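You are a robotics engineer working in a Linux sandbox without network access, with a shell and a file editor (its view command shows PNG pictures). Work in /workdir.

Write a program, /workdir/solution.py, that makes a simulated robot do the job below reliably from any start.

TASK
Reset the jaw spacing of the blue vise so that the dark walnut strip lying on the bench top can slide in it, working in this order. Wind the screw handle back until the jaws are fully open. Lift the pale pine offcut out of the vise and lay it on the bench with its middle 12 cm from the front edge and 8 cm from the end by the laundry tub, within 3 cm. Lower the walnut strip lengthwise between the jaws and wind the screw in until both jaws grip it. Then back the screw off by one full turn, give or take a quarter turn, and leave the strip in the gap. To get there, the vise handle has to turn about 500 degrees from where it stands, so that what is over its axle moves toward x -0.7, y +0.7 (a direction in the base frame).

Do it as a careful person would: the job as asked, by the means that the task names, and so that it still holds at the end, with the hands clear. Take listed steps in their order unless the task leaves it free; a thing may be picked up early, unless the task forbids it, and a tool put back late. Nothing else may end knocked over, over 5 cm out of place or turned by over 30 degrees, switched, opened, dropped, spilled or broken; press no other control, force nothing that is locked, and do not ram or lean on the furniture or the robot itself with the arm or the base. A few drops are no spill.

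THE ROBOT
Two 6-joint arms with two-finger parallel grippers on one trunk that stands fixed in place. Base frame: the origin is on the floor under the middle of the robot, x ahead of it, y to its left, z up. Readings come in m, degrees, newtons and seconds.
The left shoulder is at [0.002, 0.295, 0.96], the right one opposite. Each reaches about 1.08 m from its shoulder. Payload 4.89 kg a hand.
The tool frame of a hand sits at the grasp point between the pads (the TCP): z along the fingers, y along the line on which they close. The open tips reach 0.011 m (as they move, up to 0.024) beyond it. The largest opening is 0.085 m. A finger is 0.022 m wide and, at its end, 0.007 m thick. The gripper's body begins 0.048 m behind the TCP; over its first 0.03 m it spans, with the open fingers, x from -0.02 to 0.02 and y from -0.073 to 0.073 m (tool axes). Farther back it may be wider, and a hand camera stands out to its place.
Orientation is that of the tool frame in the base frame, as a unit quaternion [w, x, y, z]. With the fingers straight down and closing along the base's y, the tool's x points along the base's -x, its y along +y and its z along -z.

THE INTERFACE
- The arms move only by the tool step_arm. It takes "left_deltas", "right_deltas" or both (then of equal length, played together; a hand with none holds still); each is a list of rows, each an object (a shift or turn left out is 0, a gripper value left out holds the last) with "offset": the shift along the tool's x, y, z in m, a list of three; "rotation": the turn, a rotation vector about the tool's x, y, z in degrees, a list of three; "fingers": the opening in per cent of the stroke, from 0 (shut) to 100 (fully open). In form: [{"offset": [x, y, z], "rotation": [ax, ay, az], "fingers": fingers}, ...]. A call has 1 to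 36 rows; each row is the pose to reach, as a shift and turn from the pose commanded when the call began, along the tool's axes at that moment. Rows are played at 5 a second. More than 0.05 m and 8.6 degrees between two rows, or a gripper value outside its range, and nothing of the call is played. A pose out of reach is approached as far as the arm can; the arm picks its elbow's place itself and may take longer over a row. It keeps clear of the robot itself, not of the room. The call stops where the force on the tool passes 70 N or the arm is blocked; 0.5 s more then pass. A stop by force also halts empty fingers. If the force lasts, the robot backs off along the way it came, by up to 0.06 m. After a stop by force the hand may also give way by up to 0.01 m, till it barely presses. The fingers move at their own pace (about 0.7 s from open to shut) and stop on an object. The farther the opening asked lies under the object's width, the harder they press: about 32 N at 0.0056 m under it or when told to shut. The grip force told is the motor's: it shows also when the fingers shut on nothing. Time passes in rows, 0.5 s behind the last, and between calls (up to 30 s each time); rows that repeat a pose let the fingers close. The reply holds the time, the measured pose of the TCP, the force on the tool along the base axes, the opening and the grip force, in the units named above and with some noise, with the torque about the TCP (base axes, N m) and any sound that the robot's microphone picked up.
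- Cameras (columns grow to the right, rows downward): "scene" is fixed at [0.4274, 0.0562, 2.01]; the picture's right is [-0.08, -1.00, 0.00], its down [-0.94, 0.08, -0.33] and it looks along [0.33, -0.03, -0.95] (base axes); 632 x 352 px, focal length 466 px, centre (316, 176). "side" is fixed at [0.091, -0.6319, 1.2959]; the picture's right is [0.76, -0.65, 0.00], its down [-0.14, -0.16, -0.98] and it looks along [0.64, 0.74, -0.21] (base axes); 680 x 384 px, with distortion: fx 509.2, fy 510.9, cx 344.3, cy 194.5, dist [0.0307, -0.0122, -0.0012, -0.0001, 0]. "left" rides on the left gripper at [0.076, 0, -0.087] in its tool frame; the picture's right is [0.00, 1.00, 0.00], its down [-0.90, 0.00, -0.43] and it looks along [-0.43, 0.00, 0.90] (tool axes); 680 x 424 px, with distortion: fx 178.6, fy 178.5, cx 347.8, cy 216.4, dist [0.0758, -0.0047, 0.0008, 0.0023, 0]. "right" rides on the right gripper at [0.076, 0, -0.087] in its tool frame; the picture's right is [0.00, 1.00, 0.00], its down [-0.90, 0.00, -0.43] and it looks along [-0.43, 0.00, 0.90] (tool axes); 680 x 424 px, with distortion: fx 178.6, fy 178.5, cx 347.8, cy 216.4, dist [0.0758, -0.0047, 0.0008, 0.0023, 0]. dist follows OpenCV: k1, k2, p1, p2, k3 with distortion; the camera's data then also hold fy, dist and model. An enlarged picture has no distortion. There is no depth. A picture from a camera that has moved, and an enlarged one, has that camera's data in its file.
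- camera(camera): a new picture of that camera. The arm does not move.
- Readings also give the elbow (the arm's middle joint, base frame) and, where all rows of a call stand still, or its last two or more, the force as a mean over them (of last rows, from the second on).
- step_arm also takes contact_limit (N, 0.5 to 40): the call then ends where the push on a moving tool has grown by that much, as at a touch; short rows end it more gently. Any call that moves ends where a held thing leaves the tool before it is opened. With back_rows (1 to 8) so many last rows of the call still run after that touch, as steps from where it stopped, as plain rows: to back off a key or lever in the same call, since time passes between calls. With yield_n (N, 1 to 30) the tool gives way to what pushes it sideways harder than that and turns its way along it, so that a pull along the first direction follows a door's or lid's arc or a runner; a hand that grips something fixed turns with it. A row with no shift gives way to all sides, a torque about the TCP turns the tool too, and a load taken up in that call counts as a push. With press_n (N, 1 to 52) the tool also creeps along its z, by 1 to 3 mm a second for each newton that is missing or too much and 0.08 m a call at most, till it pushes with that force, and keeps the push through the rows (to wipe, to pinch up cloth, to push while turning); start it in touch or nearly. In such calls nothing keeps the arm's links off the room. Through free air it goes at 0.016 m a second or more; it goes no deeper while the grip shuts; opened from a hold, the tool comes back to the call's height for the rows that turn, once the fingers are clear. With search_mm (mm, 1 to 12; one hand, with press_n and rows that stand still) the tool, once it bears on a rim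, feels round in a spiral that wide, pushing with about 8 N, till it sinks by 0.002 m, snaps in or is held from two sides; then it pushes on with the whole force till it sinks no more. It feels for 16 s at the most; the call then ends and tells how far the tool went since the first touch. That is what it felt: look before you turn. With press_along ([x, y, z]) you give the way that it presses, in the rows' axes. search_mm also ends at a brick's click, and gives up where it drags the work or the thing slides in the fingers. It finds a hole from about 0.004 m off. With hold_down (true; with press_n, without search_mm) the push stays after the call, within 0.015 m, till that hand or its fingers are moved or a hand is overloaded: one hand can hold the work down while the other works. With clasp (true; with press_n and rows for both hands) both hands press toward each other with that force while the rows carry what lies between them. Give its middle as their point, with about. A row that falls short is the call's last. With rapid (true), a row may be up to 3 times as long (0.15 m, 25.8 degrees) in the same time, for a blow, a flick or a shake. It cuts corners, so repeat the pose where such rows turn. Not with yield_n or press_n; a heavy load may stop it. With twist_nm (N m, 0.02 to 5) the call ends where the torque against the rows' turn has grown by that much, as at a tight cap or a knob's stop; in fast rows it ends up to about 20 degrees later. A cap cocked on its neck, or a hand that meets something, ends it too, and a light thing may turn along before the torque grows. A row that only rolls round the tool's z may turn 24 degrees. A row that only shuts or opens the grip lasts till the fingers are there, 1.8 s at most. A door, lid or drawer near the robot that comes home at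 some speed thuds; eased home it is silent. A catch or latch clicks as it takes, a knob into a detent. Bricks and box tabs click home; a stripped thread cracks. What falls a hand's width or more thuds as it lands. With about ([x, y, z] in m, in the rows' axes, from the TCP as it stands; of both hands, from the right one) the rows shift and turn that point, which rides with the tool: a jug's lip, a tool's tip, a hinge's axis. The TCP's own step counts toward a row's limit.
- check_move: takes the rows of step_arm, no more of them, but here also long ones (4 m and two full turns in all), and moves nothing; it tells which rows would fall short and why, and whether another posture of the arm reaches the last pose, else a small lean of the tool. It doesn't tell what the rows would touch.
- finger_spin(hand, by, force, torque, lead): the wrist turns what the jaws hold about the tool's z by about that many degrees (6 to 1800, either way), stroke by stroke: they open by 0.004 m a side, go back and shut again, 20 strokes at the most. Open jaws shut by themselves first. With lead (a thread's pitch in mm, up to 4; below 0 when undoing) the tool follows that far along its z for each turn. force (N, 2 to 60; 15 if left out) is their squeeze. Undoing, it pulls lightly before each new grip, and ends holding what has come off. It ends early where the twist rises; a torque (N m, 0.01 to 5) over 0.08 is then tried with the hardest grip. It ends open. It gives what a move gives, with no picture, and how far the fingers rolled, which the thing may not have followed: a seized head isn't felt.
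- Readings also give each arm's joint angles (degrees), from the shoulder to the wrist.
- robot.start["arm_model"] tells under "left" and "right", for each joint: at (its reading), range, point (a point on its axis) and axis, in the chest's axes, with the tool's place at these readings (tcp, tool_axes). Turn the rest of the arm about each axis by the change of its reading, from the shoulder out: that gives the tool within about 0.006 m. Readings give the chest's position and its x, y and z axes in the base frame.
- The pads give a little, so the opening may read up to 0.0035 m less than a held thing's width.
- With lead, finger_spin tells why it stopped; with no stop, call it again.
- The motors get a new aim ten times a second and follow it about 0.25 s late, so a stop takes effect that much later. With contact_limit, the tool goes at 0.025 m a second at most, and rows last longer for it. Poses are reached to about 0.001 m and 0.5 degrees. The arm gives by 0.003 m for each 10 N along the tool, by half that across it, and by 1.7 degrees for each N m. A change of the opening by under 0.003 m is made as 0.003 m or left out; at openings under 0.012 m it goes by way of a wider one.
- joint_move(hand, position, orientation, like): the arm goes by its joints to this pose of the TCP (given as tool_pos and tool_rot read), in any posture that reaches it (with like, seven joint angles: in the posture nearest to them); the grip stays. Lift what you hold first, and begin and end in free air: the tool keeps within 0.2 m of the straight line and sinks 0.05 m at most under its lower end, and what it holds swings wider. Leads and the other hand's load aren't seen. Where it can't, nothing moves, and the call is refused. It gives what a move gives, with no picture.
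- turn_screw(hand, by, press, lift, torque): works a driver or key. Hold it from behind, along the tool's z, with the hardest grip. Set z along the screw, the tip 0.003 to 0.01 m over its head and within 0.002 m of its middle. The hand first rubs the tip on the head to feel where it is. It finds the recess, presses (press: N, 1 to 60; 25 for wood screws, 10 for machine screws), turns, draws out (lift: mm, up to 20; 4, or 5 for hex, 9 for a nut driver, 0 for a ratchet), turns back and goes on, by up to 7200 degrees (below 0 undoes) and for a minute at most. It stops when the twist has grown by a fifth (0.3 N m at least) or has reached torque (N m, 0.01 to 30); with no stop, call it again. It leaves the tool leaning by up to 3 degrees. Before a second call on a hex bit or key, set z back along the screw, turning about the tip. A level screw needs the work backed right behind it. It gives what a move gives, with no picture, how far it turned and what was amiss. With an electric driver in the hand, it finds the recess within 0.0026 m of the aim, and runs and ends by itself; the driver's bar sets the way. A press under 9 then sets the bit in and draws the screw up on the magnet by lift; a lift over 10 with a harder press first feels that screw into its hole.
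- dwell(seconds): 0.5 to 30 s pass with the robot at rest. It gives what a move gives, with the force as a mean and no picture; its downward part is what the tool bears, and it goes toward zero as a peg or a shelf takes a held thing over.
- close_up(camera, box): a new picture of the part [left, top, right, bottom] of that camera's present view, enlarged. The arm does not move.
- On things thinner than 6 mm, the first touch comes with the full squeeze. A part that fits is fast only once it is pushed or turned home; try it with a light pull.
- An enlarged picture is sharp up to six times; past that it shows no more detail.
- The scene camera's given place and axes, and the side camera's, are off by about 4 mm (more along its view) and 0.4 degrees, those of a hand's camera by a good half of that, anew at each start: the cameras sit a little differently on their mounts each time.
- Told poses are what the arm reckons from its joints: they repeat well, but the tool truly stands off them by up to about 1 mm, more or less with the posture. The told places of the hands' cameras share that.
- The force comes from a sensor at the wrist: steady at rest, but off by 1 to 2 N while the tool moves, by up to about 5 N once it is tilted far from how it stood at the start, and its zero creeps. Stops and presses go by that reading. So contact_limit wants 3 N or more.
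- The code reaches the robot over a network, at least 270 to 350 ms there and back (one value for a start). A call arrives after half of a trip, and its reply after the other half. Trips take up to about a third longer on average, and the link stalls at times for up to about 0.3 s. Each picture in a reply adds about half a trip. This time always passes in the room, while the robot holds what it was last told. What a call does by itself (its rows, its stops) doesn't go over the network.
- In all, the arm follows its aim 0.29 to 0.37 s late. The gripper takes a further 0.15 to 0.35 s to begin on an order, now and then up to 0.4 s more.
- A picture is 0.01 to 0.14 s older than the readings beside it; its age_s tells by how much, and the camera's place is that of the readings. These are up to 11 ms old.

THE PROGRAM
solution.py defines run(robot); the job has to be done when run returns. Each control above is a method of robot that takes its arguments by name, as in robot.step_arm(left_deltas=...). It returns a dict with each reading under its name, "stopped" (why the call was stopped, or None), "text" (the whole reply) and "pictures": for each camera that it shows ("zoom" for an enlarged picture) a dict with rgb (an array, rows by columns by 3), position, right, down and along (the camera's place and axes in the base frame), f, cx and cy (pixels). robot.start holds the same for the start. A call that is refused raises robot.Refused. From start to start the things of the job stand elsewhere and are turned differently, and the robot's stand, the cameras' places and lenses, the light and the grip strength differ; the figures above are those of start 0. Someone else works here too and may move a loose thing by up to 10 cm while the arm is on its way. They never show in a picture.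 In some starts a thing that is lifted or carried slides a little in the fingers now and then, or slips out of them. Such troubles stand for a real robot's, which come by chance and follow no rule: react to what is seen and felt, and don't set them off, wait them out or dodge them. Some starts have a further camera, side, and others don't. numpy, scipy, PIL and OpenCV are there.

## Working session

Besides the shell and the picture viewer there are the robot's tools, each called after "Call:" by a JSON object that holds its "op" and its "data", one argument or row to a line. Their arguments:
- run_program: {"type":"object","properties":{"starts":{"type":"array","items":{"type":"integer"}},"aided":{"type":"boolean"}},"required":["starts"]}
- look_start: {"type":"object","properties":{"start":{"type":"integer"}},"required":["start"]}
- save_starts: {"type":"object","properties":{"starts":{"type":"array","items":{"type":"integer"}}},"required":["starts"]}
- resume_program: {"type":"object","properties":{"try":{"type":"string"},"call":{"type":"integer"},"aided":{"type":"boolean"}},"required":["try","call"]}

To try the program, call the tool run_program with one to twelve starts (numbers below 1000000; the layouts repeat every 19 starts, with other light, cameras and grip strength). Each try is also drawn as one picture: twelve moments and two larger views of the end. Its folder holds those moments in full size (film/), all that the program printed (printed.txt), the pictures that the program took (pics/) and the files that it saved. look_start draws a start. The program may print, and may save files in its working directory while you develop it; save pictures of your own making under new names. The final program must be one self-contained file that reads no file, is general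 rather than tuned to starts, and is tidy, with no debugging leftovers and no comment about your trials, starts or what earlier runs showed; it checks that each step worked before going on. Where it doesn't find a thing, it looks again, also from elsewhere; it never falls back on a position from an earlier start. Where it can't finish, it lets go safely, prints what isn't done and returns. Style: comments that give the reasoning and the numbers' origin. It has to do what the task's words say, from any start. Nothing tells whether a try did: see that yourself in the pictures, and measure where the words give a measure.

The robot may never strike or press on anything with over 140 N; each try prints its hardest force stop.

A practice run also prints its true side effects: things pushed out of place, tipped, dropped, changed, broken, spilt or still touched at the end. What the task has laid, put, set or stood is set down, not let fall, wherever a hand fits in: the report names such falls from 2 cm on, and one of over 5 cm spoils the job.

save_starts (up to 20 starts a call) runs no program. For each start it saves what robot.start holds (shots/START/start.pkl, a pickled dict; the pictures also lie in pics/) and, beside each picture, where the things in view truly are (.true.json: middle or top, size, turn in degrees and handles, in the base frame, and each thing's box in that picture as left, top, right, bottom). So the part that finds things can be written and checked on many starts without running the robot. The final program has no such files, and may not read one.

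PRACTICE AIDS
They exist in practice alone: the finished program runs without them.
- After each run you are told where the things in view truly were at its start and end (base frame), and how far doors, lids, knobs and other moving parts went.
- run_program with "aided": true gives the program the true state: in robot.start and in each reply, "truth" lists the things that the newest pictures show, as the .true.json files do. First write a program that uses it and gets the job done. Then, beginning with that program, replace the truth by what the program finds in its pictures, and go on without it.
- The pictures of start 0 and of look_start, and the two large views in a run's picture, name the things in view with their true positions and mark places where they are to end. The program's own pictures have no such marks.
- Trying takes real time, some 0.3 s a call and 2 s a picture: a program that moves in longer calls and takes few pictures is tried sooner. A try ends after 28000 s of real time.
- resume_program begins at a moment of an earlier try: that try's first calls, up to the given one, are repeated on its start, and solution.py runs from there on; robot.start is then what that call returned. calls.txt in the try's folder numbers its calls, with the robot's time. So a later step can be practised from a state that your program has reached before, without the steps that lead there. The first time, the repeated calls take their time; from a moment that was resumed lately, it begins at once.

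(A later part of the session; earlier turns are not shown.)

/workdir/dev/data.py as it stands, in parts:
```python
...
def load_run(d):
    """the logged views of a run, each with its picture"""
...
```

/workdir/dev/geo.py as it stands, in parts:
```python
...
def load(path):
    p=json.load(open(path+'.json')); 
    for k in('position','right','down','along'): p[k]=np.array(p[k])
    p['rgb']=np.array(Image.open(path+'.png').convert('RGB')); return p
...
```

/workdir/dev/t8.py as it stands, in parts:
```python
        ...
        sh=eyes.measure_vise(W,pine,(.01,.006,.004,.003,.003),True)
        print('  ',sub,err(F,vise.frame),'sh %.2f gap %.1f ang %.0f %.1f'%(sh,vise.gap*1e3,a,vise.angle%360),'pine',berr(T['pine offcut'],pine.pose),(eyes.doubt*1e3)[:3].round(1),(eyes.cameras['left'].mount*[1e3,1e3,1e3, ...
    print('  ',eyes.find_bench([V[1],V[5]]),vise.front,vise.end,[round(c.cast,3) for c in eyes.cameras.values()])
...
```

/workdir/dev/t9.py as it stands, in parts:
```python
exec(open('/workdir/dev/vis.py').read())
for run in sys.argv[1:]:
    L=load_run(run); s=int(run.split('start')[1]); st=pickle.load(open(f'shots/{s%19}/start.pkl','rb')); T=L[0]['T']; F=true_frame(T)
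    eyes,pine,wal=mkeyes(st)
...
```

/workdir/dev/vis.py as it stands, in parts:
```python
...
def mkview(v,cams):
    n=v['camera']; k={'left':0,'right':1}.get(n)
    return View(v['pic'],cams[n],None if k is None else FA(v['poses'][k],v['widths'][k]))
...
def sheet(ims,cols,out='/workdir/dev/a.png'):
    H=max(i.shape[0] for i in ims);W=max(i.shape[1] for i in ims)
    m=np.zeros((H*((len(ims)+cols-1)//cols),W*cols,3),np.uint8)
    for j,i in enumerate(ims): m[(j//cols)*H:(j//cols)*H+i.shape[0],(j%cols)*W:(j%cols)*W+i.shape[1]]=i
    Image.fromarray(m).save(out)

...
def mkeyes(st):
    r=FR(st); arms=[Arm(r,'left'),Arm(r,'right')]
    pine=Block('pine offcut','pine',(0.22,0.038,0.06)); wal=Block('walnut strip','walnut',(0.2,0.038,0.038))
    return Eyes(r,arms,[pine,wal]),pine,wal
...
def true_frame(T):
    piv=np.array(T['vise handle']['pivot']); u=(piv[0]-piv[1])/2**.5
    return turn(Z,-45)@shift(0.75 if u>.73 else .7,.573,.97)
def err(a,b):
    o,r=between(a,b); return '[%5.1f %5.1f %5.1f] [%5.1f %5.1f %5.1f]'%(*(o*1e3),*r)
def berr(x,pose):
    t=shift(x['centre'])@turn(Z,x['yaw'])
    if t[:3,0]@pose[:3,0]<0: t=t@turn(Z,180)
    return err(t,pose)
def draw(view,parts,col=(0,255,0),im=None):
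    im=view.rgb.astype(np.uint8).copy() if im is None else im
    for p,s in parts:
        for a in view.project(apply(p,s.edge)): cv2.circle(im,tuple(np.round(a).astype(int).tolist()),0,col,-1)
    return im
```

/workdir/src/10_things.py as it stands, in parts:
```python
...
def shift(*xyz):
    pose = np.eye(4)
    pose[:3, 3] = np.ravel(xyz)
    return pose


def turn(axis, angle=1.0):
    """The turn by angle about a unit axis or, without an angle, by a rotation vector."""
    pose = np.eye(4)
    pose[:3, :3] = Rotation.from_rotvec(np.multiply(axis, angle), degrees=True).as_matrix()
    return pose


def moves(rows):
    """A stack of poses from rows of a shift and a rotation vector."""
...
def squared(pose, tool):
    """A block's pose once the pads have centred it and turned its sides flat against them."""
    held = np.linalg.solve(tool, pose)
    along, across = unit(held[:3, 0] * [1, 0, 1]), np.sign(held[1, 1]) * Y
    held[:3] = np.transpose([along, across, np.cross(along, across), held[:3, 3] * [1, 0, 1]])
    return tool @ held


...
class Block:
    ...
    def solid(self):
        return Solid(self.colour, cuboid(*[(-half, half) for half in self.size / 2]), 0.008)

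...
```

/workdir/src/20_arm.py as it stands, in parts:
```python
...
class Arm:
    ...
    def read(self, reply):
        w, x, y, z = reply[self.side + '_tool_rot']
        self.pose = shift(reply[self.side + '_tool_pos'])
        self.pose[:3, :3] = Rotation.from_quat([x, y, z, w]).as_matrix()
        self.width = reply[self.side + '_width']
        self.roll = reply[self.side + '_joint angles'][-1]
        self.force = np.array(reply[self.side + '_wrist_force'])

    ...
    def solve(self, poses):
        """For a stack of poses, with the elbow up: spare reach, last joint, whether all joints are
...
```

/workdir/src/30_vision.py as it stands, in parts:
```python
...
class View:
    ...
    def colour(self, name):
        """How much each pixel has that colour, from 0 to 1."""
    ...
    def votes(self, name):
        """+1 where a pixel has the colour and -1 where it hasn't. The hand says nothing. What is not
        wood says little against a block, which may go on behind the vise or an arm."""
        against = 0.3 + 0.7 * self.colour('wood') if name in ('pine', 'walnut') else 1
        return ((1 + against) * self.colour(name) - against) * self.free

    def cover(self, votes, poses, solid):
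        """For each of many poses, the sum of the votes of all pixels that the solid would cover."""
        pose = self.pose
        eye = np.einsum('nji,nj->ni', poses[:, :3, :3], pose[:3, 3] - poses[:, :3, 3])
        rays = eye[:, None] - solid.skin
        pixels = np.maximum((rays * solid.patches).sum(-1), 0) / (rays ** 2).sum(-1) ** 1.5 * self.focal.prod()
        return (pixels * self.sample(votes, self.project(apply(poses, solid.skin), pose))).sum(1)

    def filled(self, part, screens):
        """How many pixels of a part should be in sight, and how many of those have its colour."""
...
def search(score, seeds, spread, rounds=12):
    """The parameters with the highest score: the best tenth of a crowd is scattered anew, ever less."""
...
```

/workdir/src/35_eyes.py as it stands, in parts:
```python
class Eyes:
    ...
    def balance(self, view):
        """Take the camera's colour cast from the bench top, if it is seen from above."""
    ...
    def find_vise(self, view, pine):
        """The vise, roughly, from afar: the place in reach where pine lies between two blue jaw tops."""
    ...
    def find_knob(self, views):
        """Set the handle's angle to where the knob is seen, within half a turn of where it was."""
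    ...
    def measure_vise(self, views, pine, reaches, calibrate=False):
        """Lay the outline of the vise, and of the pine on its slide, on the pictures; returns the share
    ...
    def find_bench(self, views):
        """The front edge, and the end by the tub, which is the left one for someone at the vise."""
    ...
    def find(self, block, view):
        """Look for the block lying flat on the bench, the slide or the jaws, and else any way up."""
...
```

```bash
cd /workdir; cat > dev/prep.py <<'E'
exec(open('/workdir/dev/vis.py').read())
def prep(run):
    L=load_run(run); s=int(run.split('start')[1]); st=pickle.load(open(f'shots/{s%19}/start.pkl','rb')); T=L[0]['T']; F=true_frame(T)
    eyes,pine,wal=mkeyes(st)
    V=[mkview(v,eyes.cameras) for v in L if v['tag']=='survey']
    eyes.find_vise(V[0],pine); vise=eyes.vise
    for v in V: eyes.balance(v)
    eyes.measure_vise([V[0],V[5]],pine,(.025,.015,.01,.006),False)
    for r in ((.01,.006,.004),(.006,.004,.003,.003)):
        eyes.find_knob(V[1:]); a=vise.angle%360
        sh=eyes.measure_vise(V,pine,r,True)
        print(run,err(F,vise.frame),'sh %.2f gap %.1f ang %.0f %.1f'%(sh,vise.gap*1e3,a,vise.angle%360),'pine',berr(T['pine offcut'],pine.pose),(eyes.cameras['left'].mount*[1e3,1e3,1e3,1,1,1]).round(2))
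    eyes.find_bench([V[1],V[5]]); eyes.find(wal,V[0])
    return L,eyes,pine,wal,vise,V
E
cat > dev/t10.py <<'E'
exec(open('/workdir/dev/prep.py').read())
ims=[]
for run in sys.argv[1:]:
    L,eyes,pine,wal,vise,V=prep(run)
    for v in L:
        if v['camera']!='left' or v['widths'][0]>.045: continue
        w=mkview(v,eyes.cameras); eyes.balance(w)
        for b,n in((pine,'pine offcut'),(wal,'walnut offcut')):
            x=v['T'].get(n)
            if x and abs(np.linalg.solve(v['poses'][0],shift(x['centre']))[1,3])<.003 and v['widths'][0]>.03:
                p=shift(x['centre'])@turn(Z,x['yaw'])
                im=draw(w,[(p,b.solid())]); c=(w.colour(b.colour)*255).astype(np.uint8)
                print(os.path.basename(v['file']),n,x['tilt'],err(v['poses'][0],p))
                ims+= [im,np.dstack([c,c,(255-w.free*255).astype(np.uint8)])]
sheet([cv2.resize(i,None,fx=.7,fy=.7,interpolation=cv2.INTER_AREA) for i in ims[:24]],4)
E
python dev/t10.py runs/015_start{1,2}
```

```text
runs/015_start1 [  1.4  -0.2  -1.6] [  0.0  -0.0   0.1] sh 0.69 gap 40.8 ang 220 220.0 pine [  1.5  -1.5  -1.6] [  0.0  -0.0  -0.2] [-0.05  0.02  1.41  0.   -0.    0.05]
runs/015_start1 [  1.5  -0.1  -1.6] [  0.0  -0.0   0.1] sh 0.69 gap 40.8 ang 220 220.0 pine [  1.5  -1.5  -1.6] [  0.0  -0.0  -0.2] [-0.01  0.02  1.31  0.   -0.01  0.03]
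077_left.png pine offcut 0 [ 77.6   0.1  29.2] [ -0.1 165.3   0.0]
081_left.png pine offcut 4 [ 76.1  -0.1  34.3] [ -0.1 165.1  -0.5]
083_left.png pine offcut 0 [ 76.8   0.3  34.8] [  0.1 161.5  -0.4]
104_left.png walnut offcut 4 [-75.5   0.6  43.3] [ -0.3 -160.2  -0.0]
106_left.png walnut offcut 0 [-74.9   0.3  43.1] [  0.2 -155.9   0.0]
109_left.png walnut offcut 0 [-75.0   0.2  43.6] [  0.2 -155.8  -0.1]
runs/015_start2 [  0.1  -1.4  -1.3] [  0.0  -0.0  -0.0] sh 0.73 gap 40.7 ang 219 219.9 pine [  0.3  -2.5  -1.3] [  0.0  -0.0  -0.2] [ 0.76 -0.36  5.41  0.04  0.12 -0.03]
runs/015_start2 [ -0.0  -1.2  -1.5] [  0.0  -0.0  -0.0] sh 0.75 gap 41.0 ang 220 220.0 pine [  0.2  -2.5  -1.5] [  0.0  -0.0  -0.2] [ 0.83 -0.21  5.17  0.03  0.1  -0.02]
076_left.png pine offcut 0 [ 78.3   0.1  28.7] [ -0.3 165.0  -0.3]
080_left.png pine offcut 0 [ 76.6  -0.0  29.9] [ -0.1 164.9  -0.0]
082_left.png pine offcut 0 [ 76.7   0.3  29.4] [ -0.1 164.9  -0.0]
104_left.png walnut offcut 0 [-78.8   1.1  37.7] [-177.4   0.3  30.6]
106_left.png walnut offcut 0 [-79.0   1.4  38.1] [-177.4   0.3  30.6]
109_left.png walnut offcut 0 [-79.1   1.4  38.2] [-177.3   0.2  31.2]
```

View /workdir/dev/a.png

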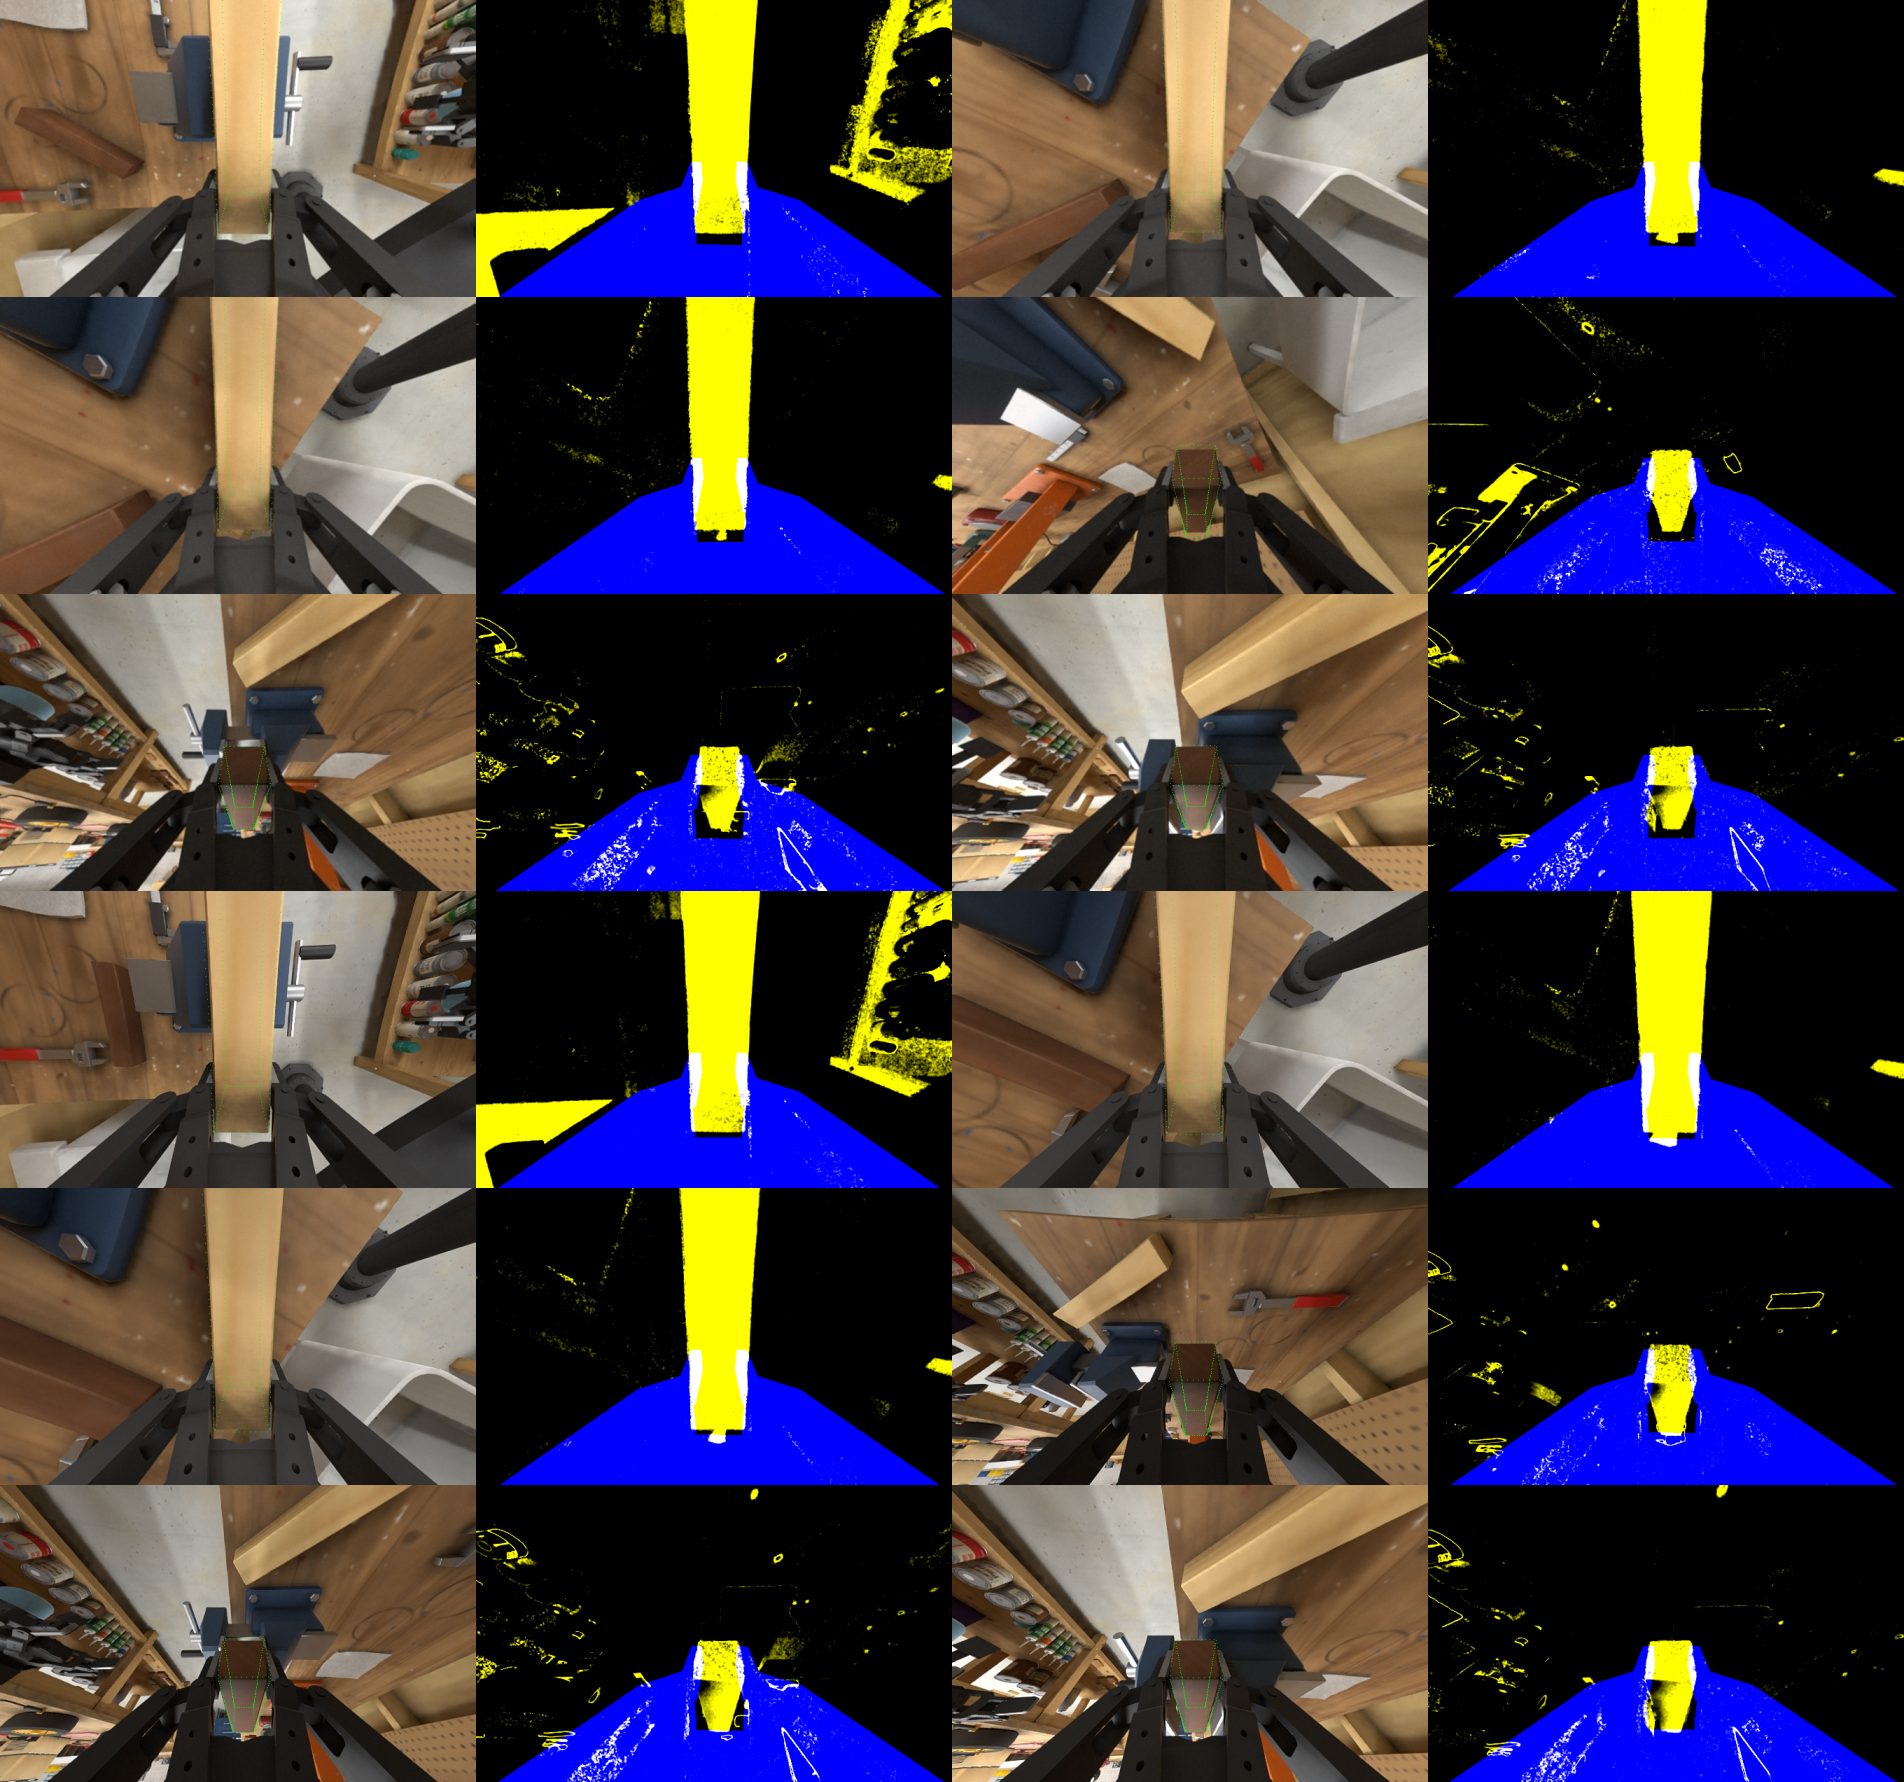

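```bash
cd /workdir; cat > dev/t10.py <<'E'
exec(open('/workdir/dev/prep.py').read())
ims=[]
for run in sys.argv[1:]:
    L,eyes,pine,wal,vise,V=prep(run)
    for v in L:
        if v['camera']!='left' or v['widths'][0]>.045: continue
        w=mkview(v,eyes.cameras); eyes.balance(w)
        for b,n in((pine,'pine offcut'),(wal,'walnut offcut')):
            x=v['T'].get(n)
            if x and abs(np.linalg.solve(v['poses'][0],shift(x['centre']))[1,3])<.003 and v['widths'][0]>.03:
                p=shift(x['centre'])@turn(Z,x['yaw'])
                if np.linalg.solve(p,v['poses'][0])[0,3]>0: p=p@turn(Z,180)
                p=p@turn(Y,x['tilt'])
                tool=v['poses'][0]; origin=squared(p,tool); solid=b.solid(); votes=w.votes(b.colour)
                seeds = eyes.random.normal(size=(1500, 6)) * (0.015, 0, 0.02, 0, 12, 0) * eyes.random.random((1500, 1)) * 2
                sc=lambda x: w.cover(votes,origin@moves(x),solid)
                best,px=search(sc,seeds,(0.01, 0.001, 0.01, 0, 5, 0.3))
                print(os.path.basename(v['file']),n,x['tilt'],'search',err(p,origin@moves([best])[0]),px,sc(np.zeros((1,6))),w.colour(b.colour).sum())
                xx,d,sh=fit([w],lambda x:[(origin@moves([x])[0],solid)],(0.01, 0.0005, 0.01, 0, 5, 0.3),(0.008,.004,.003,.002))
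                print('      fit',err(p,origin@moves([xx])[0]),d,sh,w.filled((origin@moves([xx])[0],solid),[]))
E
python dev/t10.py runs/015_start{1,2,4}
```

```text
runs/015_start1 [  1.4  -0.2  -1.6] [  0.0  -0.0   0.1] sh 0.69 gap 40.8 ang 220 220.0 pine [  1.5  -1.5  -1.6] [  0.0  -0.0  -0.2] [-0.05  0.02  1.41  0.   -0.    0.05]
runs/015_start1 [  1.5  -0.1  -1.6] [  0.0  -0.0   0.1] sh 0.69 gap 40.8 ang 220 220.0 pine [  1.5  -1.5  -1.6] [  0.0  -0.0  -0.2] [-0.01  0.02  1.31  0.   -0.01  0.03]
077_left.png pine offcut 0 search [-10.5  -1.5   3.7] [ -0.0  10.6  -0.5] 18082.325434065126 [16068.3891] 54778.75
      fit [  1.7  -0.5  -1.2] [ -0.0   0.2  -0.0] [0.001  0.0001 0.0004 0.     0.8011 0.159 ] 0.9803921568627451 (np.float64(16984.847080981286), np.float64(16794.16795700483))
081_left.png pine offcut 4 search [ 16.9  -2.0  70.8] [  0.3  11.2  -0.1] 28997240.42490385 [16584.8499] 30209.04
      fit [ -5.2   0.2  -2.0] [  0.3  -0.7   0.1] [0.0012 0.0001 0.0004 0.     0.8025 0.1559] 0.8703703703703703 (np.float64(16468.1156750051), np.float64(16295.29007103085))
083_left.png pine offcut 0 search [-12.8   0.3   6.3] [  0.3  10.4   0.7] 17884.74213402454 [16407.0187] 29707.398
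      fit [  0.9   0.6  -1.3] [  0.3  -0.1  -0.1] [0.0009 0.0001 0.0004 0.     0.772  0.1509] 0.9642857142857143 (np.float64(16258.50496258454), np.float64(16219.480152796887))
104_left.png walnut offcut 4 search [ -0.5  -0.5  -0.4] [  0.1   1.1   1.4] 4377.323108025123 [3692.7269] 13813.205
      fit [  3.4  -0.6  -1.6] [  0.1  -0.5  -0.2] [0.0008 0.0003 0.0004 0.     0.2229 0.2319] 1.0 (np.float64(4590.72993491697), np.float64(4260.716726993863))
106_left.png walnut offcut 0 search [-57.8  -0.1  29.4] [ -0.0   9.1  -0.4] 7209.437985614544 [3674.3793] 12933.837
      fit [  3.8  -0.2  -1.7] [ -0.0  -0.5   0.1] [0.0008 0.0003 0.0004 0.     0.2463 0.2268] 0.9090909090909091 (np.float64(4609.522817273728), np.float64(4037.7263101986473))
109_left.png walnut offcut 0 search [-56.6   0.6  17.7] [ -0.0  16.1   0.1] 7517.080866147033 [3670.9421] 11377.382
      fit [  1.7  -0.3   0.0] [  0.0  -0.4   0.2] [0.0012 0.0004 0.0006 0.     0.3003 0.2344] 0.8666666666666667 (np.float64(4628.584964243155), np.float64(3971.658060601466))
runs/015_start2 [  0.1  -1.4  -1.3] [  0.0  -0.0  -0.0] sh 0.73 gap 40.7 ang 219 219.9 pine [  0.3  -2.5  -1.3] [  0.0  -0.0  -0.2] [ 0.76 -0.36  5.41  0.04  0.12 -0.03]
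runs/015_start2 [ -0.0  -1.2  -1.5] [  0.0  -0.0  -0.0] sh 0.75 gap 41.0 ang 220 220.0 pine [  0.2  -2.5  -1.5] [  0.0  -0.0  -0.2] [ 0.83 -0.21  5.17  0.03  0.1  -0.02]
076_left.png pine offcut 0 search [  8.7   0.3  45.9] [  0.1  30.8   0.6] 384765454.8977066 [16449.444] 56940.004
      fit [ -0.2  -1.2  -0.9] [  0.2  -0.2  -0.1] [0.0011 0.0001 0.0004 0.     0.8153 0.1688] 1.0 (np.float64(17873.47561457663), np.float64(17746.435925536505))
080_left.png pine offcut 0 search [-39.7  -0.2  77.5] [  0.0   9.3   0.6] 115917129.35193238 [17730.0385] 34829.902
      fit [  0.9  -0.5   0.0] [  0.0  -0.2  -0.2] [0.001  0.0001 0.0003 0.     0.7368 0.1572] 0.9183673469387755 (np.float64(17556.418991087332), np.float64(17532.30222702169))
082_left.png pine offcut 0 search [ 14.7   0.2  50.5] [ -0.0  26.2  -0.2] 313990652.57411253 [17566.7777] 34320.953
      fit [  1.5  -0.6  -0.1] [  0.0  -0.0  -0.2] [0.001  0.0001 0.0003 0.     0.737  0.157 ] 0.94 (np.float64(17862.52090792683), np.float64(17842.77564496556))
104_left.png walnut offcut 0 search [ -1.2  -3.2   2.7] [  0.0   2.3  -0.4] 4455.4506103097265 [3360.8649] 9989.913
      fit [  2.9  -1.2  -0.6] [  0.0   0.2  -0.2] [0.0011 0.0003 0.0017 0.     1.7388 0.2317] 0.9642857142857143 (np.float64(4886.908666056903), np.float64(4207.165742564179))
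106_left.png walnut offcut 0 search [-51.6   0.4  39.1] [  0.0   3.1   0.1] 6715.750033568156 [3779.9237] 12859.34
      fit [  2.4  -1.5  -0.9] [  0.0   0.7  -0.2] [0.001  0.0003 0.0017 0.     1.6731 0.2265] 1.0 (np.float64(4895.628044274662), np.float64(4163.294612917212))
109_left.png walnut offcut 0 search [-41.7  -1.4  18.0] [  0.1  13.9  -1.0] 7147.561398550207 [4067.9231] 11815.371
      fit [  1.3  -1.4  -1.3] [  0.1   1.3  -0.1] [0.001  0.0004 0.0034 0.     2.5136 0.2304] 0.9090909090909091 (np.float64(4925.94837517404), np.float64(4296.922256646554))
runs/015_start4 [  0.6   0.0  -1.2] [  0.0  -0.0   0.1] sh 0.73 gap 40.9 ang 220 220.3 pine [  1.2  -1.3  -1.2] [  0.0  -0.0  -0.1] [ 0.77  0.64  1.07 -0.    0.06  0.1 ]
runs/015_start4 [  0.6   0.1  -1.3] [  0.0  -0.0   0.1] sh 0.73 gap 41.0 ang 220 220.2 pine [  1.0  -1.3  -1.3] [  0.0  -0.0  -0.1] [ 0.8   0.63  0.83 -0.    0.06  0.07]
079_left.png pine offcut 0 search [ -6.9  -0.6  65.4] [ -0.4  25.6  -0.2] 376019762.44904846 [16273.9835] 53782.812
      fit [ -1.4  -0.7  -1.0] [ -0.4  -2.1   0.1] [0.0013 0.0001 0.0004 0.     0.9091 0.1738] 0.9607843137254902 (np.float64(16571.41911208808), np.float64(16409.111101887465))
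083_left.png pine offcut 0 search [-10.5   1.8  82.5] [ -0.2  -4.5   0.1] 79781911.90014845 [17014.] 31586.92
      fit [  1.8   0.3  -0.3] [ -0.3   0.1  -0.0] [0.001  0.0001 0.0004 0.     0.8043 0.1609] 0.9215686274509803 (np.float64(17164.628897907423), np.float64(17130.886582283332))
085_left.png pine offcut 0 search [-13.1   1.6   5.1] [ -0.1   7.1   1.0] 18721.57310237 [16654.8329] 31073.588
      fit [  2.0   1.1  -0.3] [ -0.1   0.1   0.0] [0.001  0.0001 0.0004 0.     0.804  0.1608] 0.9215686274509803 (np.float64(17183.045501312678), np.float64(17177.079635347563))
114_left.png walnut offcut 0 search [ -1.2  -0.8  -0.1] [  0.1   0.6  -0.6] 4635.479820055882 [4562.8678] 8186.9307
      fit [  0.4  -0.3   0.3] [  0.1  -0.4  -0.0] [0.0012 0.0004 0.0061 0.     3.6509 0.2184] 0.9 (np.float64(4590.89635470812), np.float64(4478.145488732769))
117_left.png walnut offcut 0 search [-29.8   1.3  11.2] [  0.3   2.0  -0.4] 5376.700934257678 [3618.509] 11765.893
      fit [  1.4   0.1   0.5] [  0.3  -0.1  -0.1] [0.0011 0.0004 0.0062 0.     3.7296 0.2195] 0.9 (np.float64(4786.673205559744), np.float64(4368.455084516971))
119_left.png walnut offcut 1 search [-20.0  -2.8  -0.3] [  0.2   2.9  -0.5] 5241.526910377863 [4411.1233] 11331.9375
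      fit [  1.2  -0.3  -0.8] [  0.2  -0.8  -0.0] [0.0011 0.0004 0.0061 0.     3.6343 0.2175] 0.9 (np.float64(4751.08820646758), np.float64(4512.540612948862))
```

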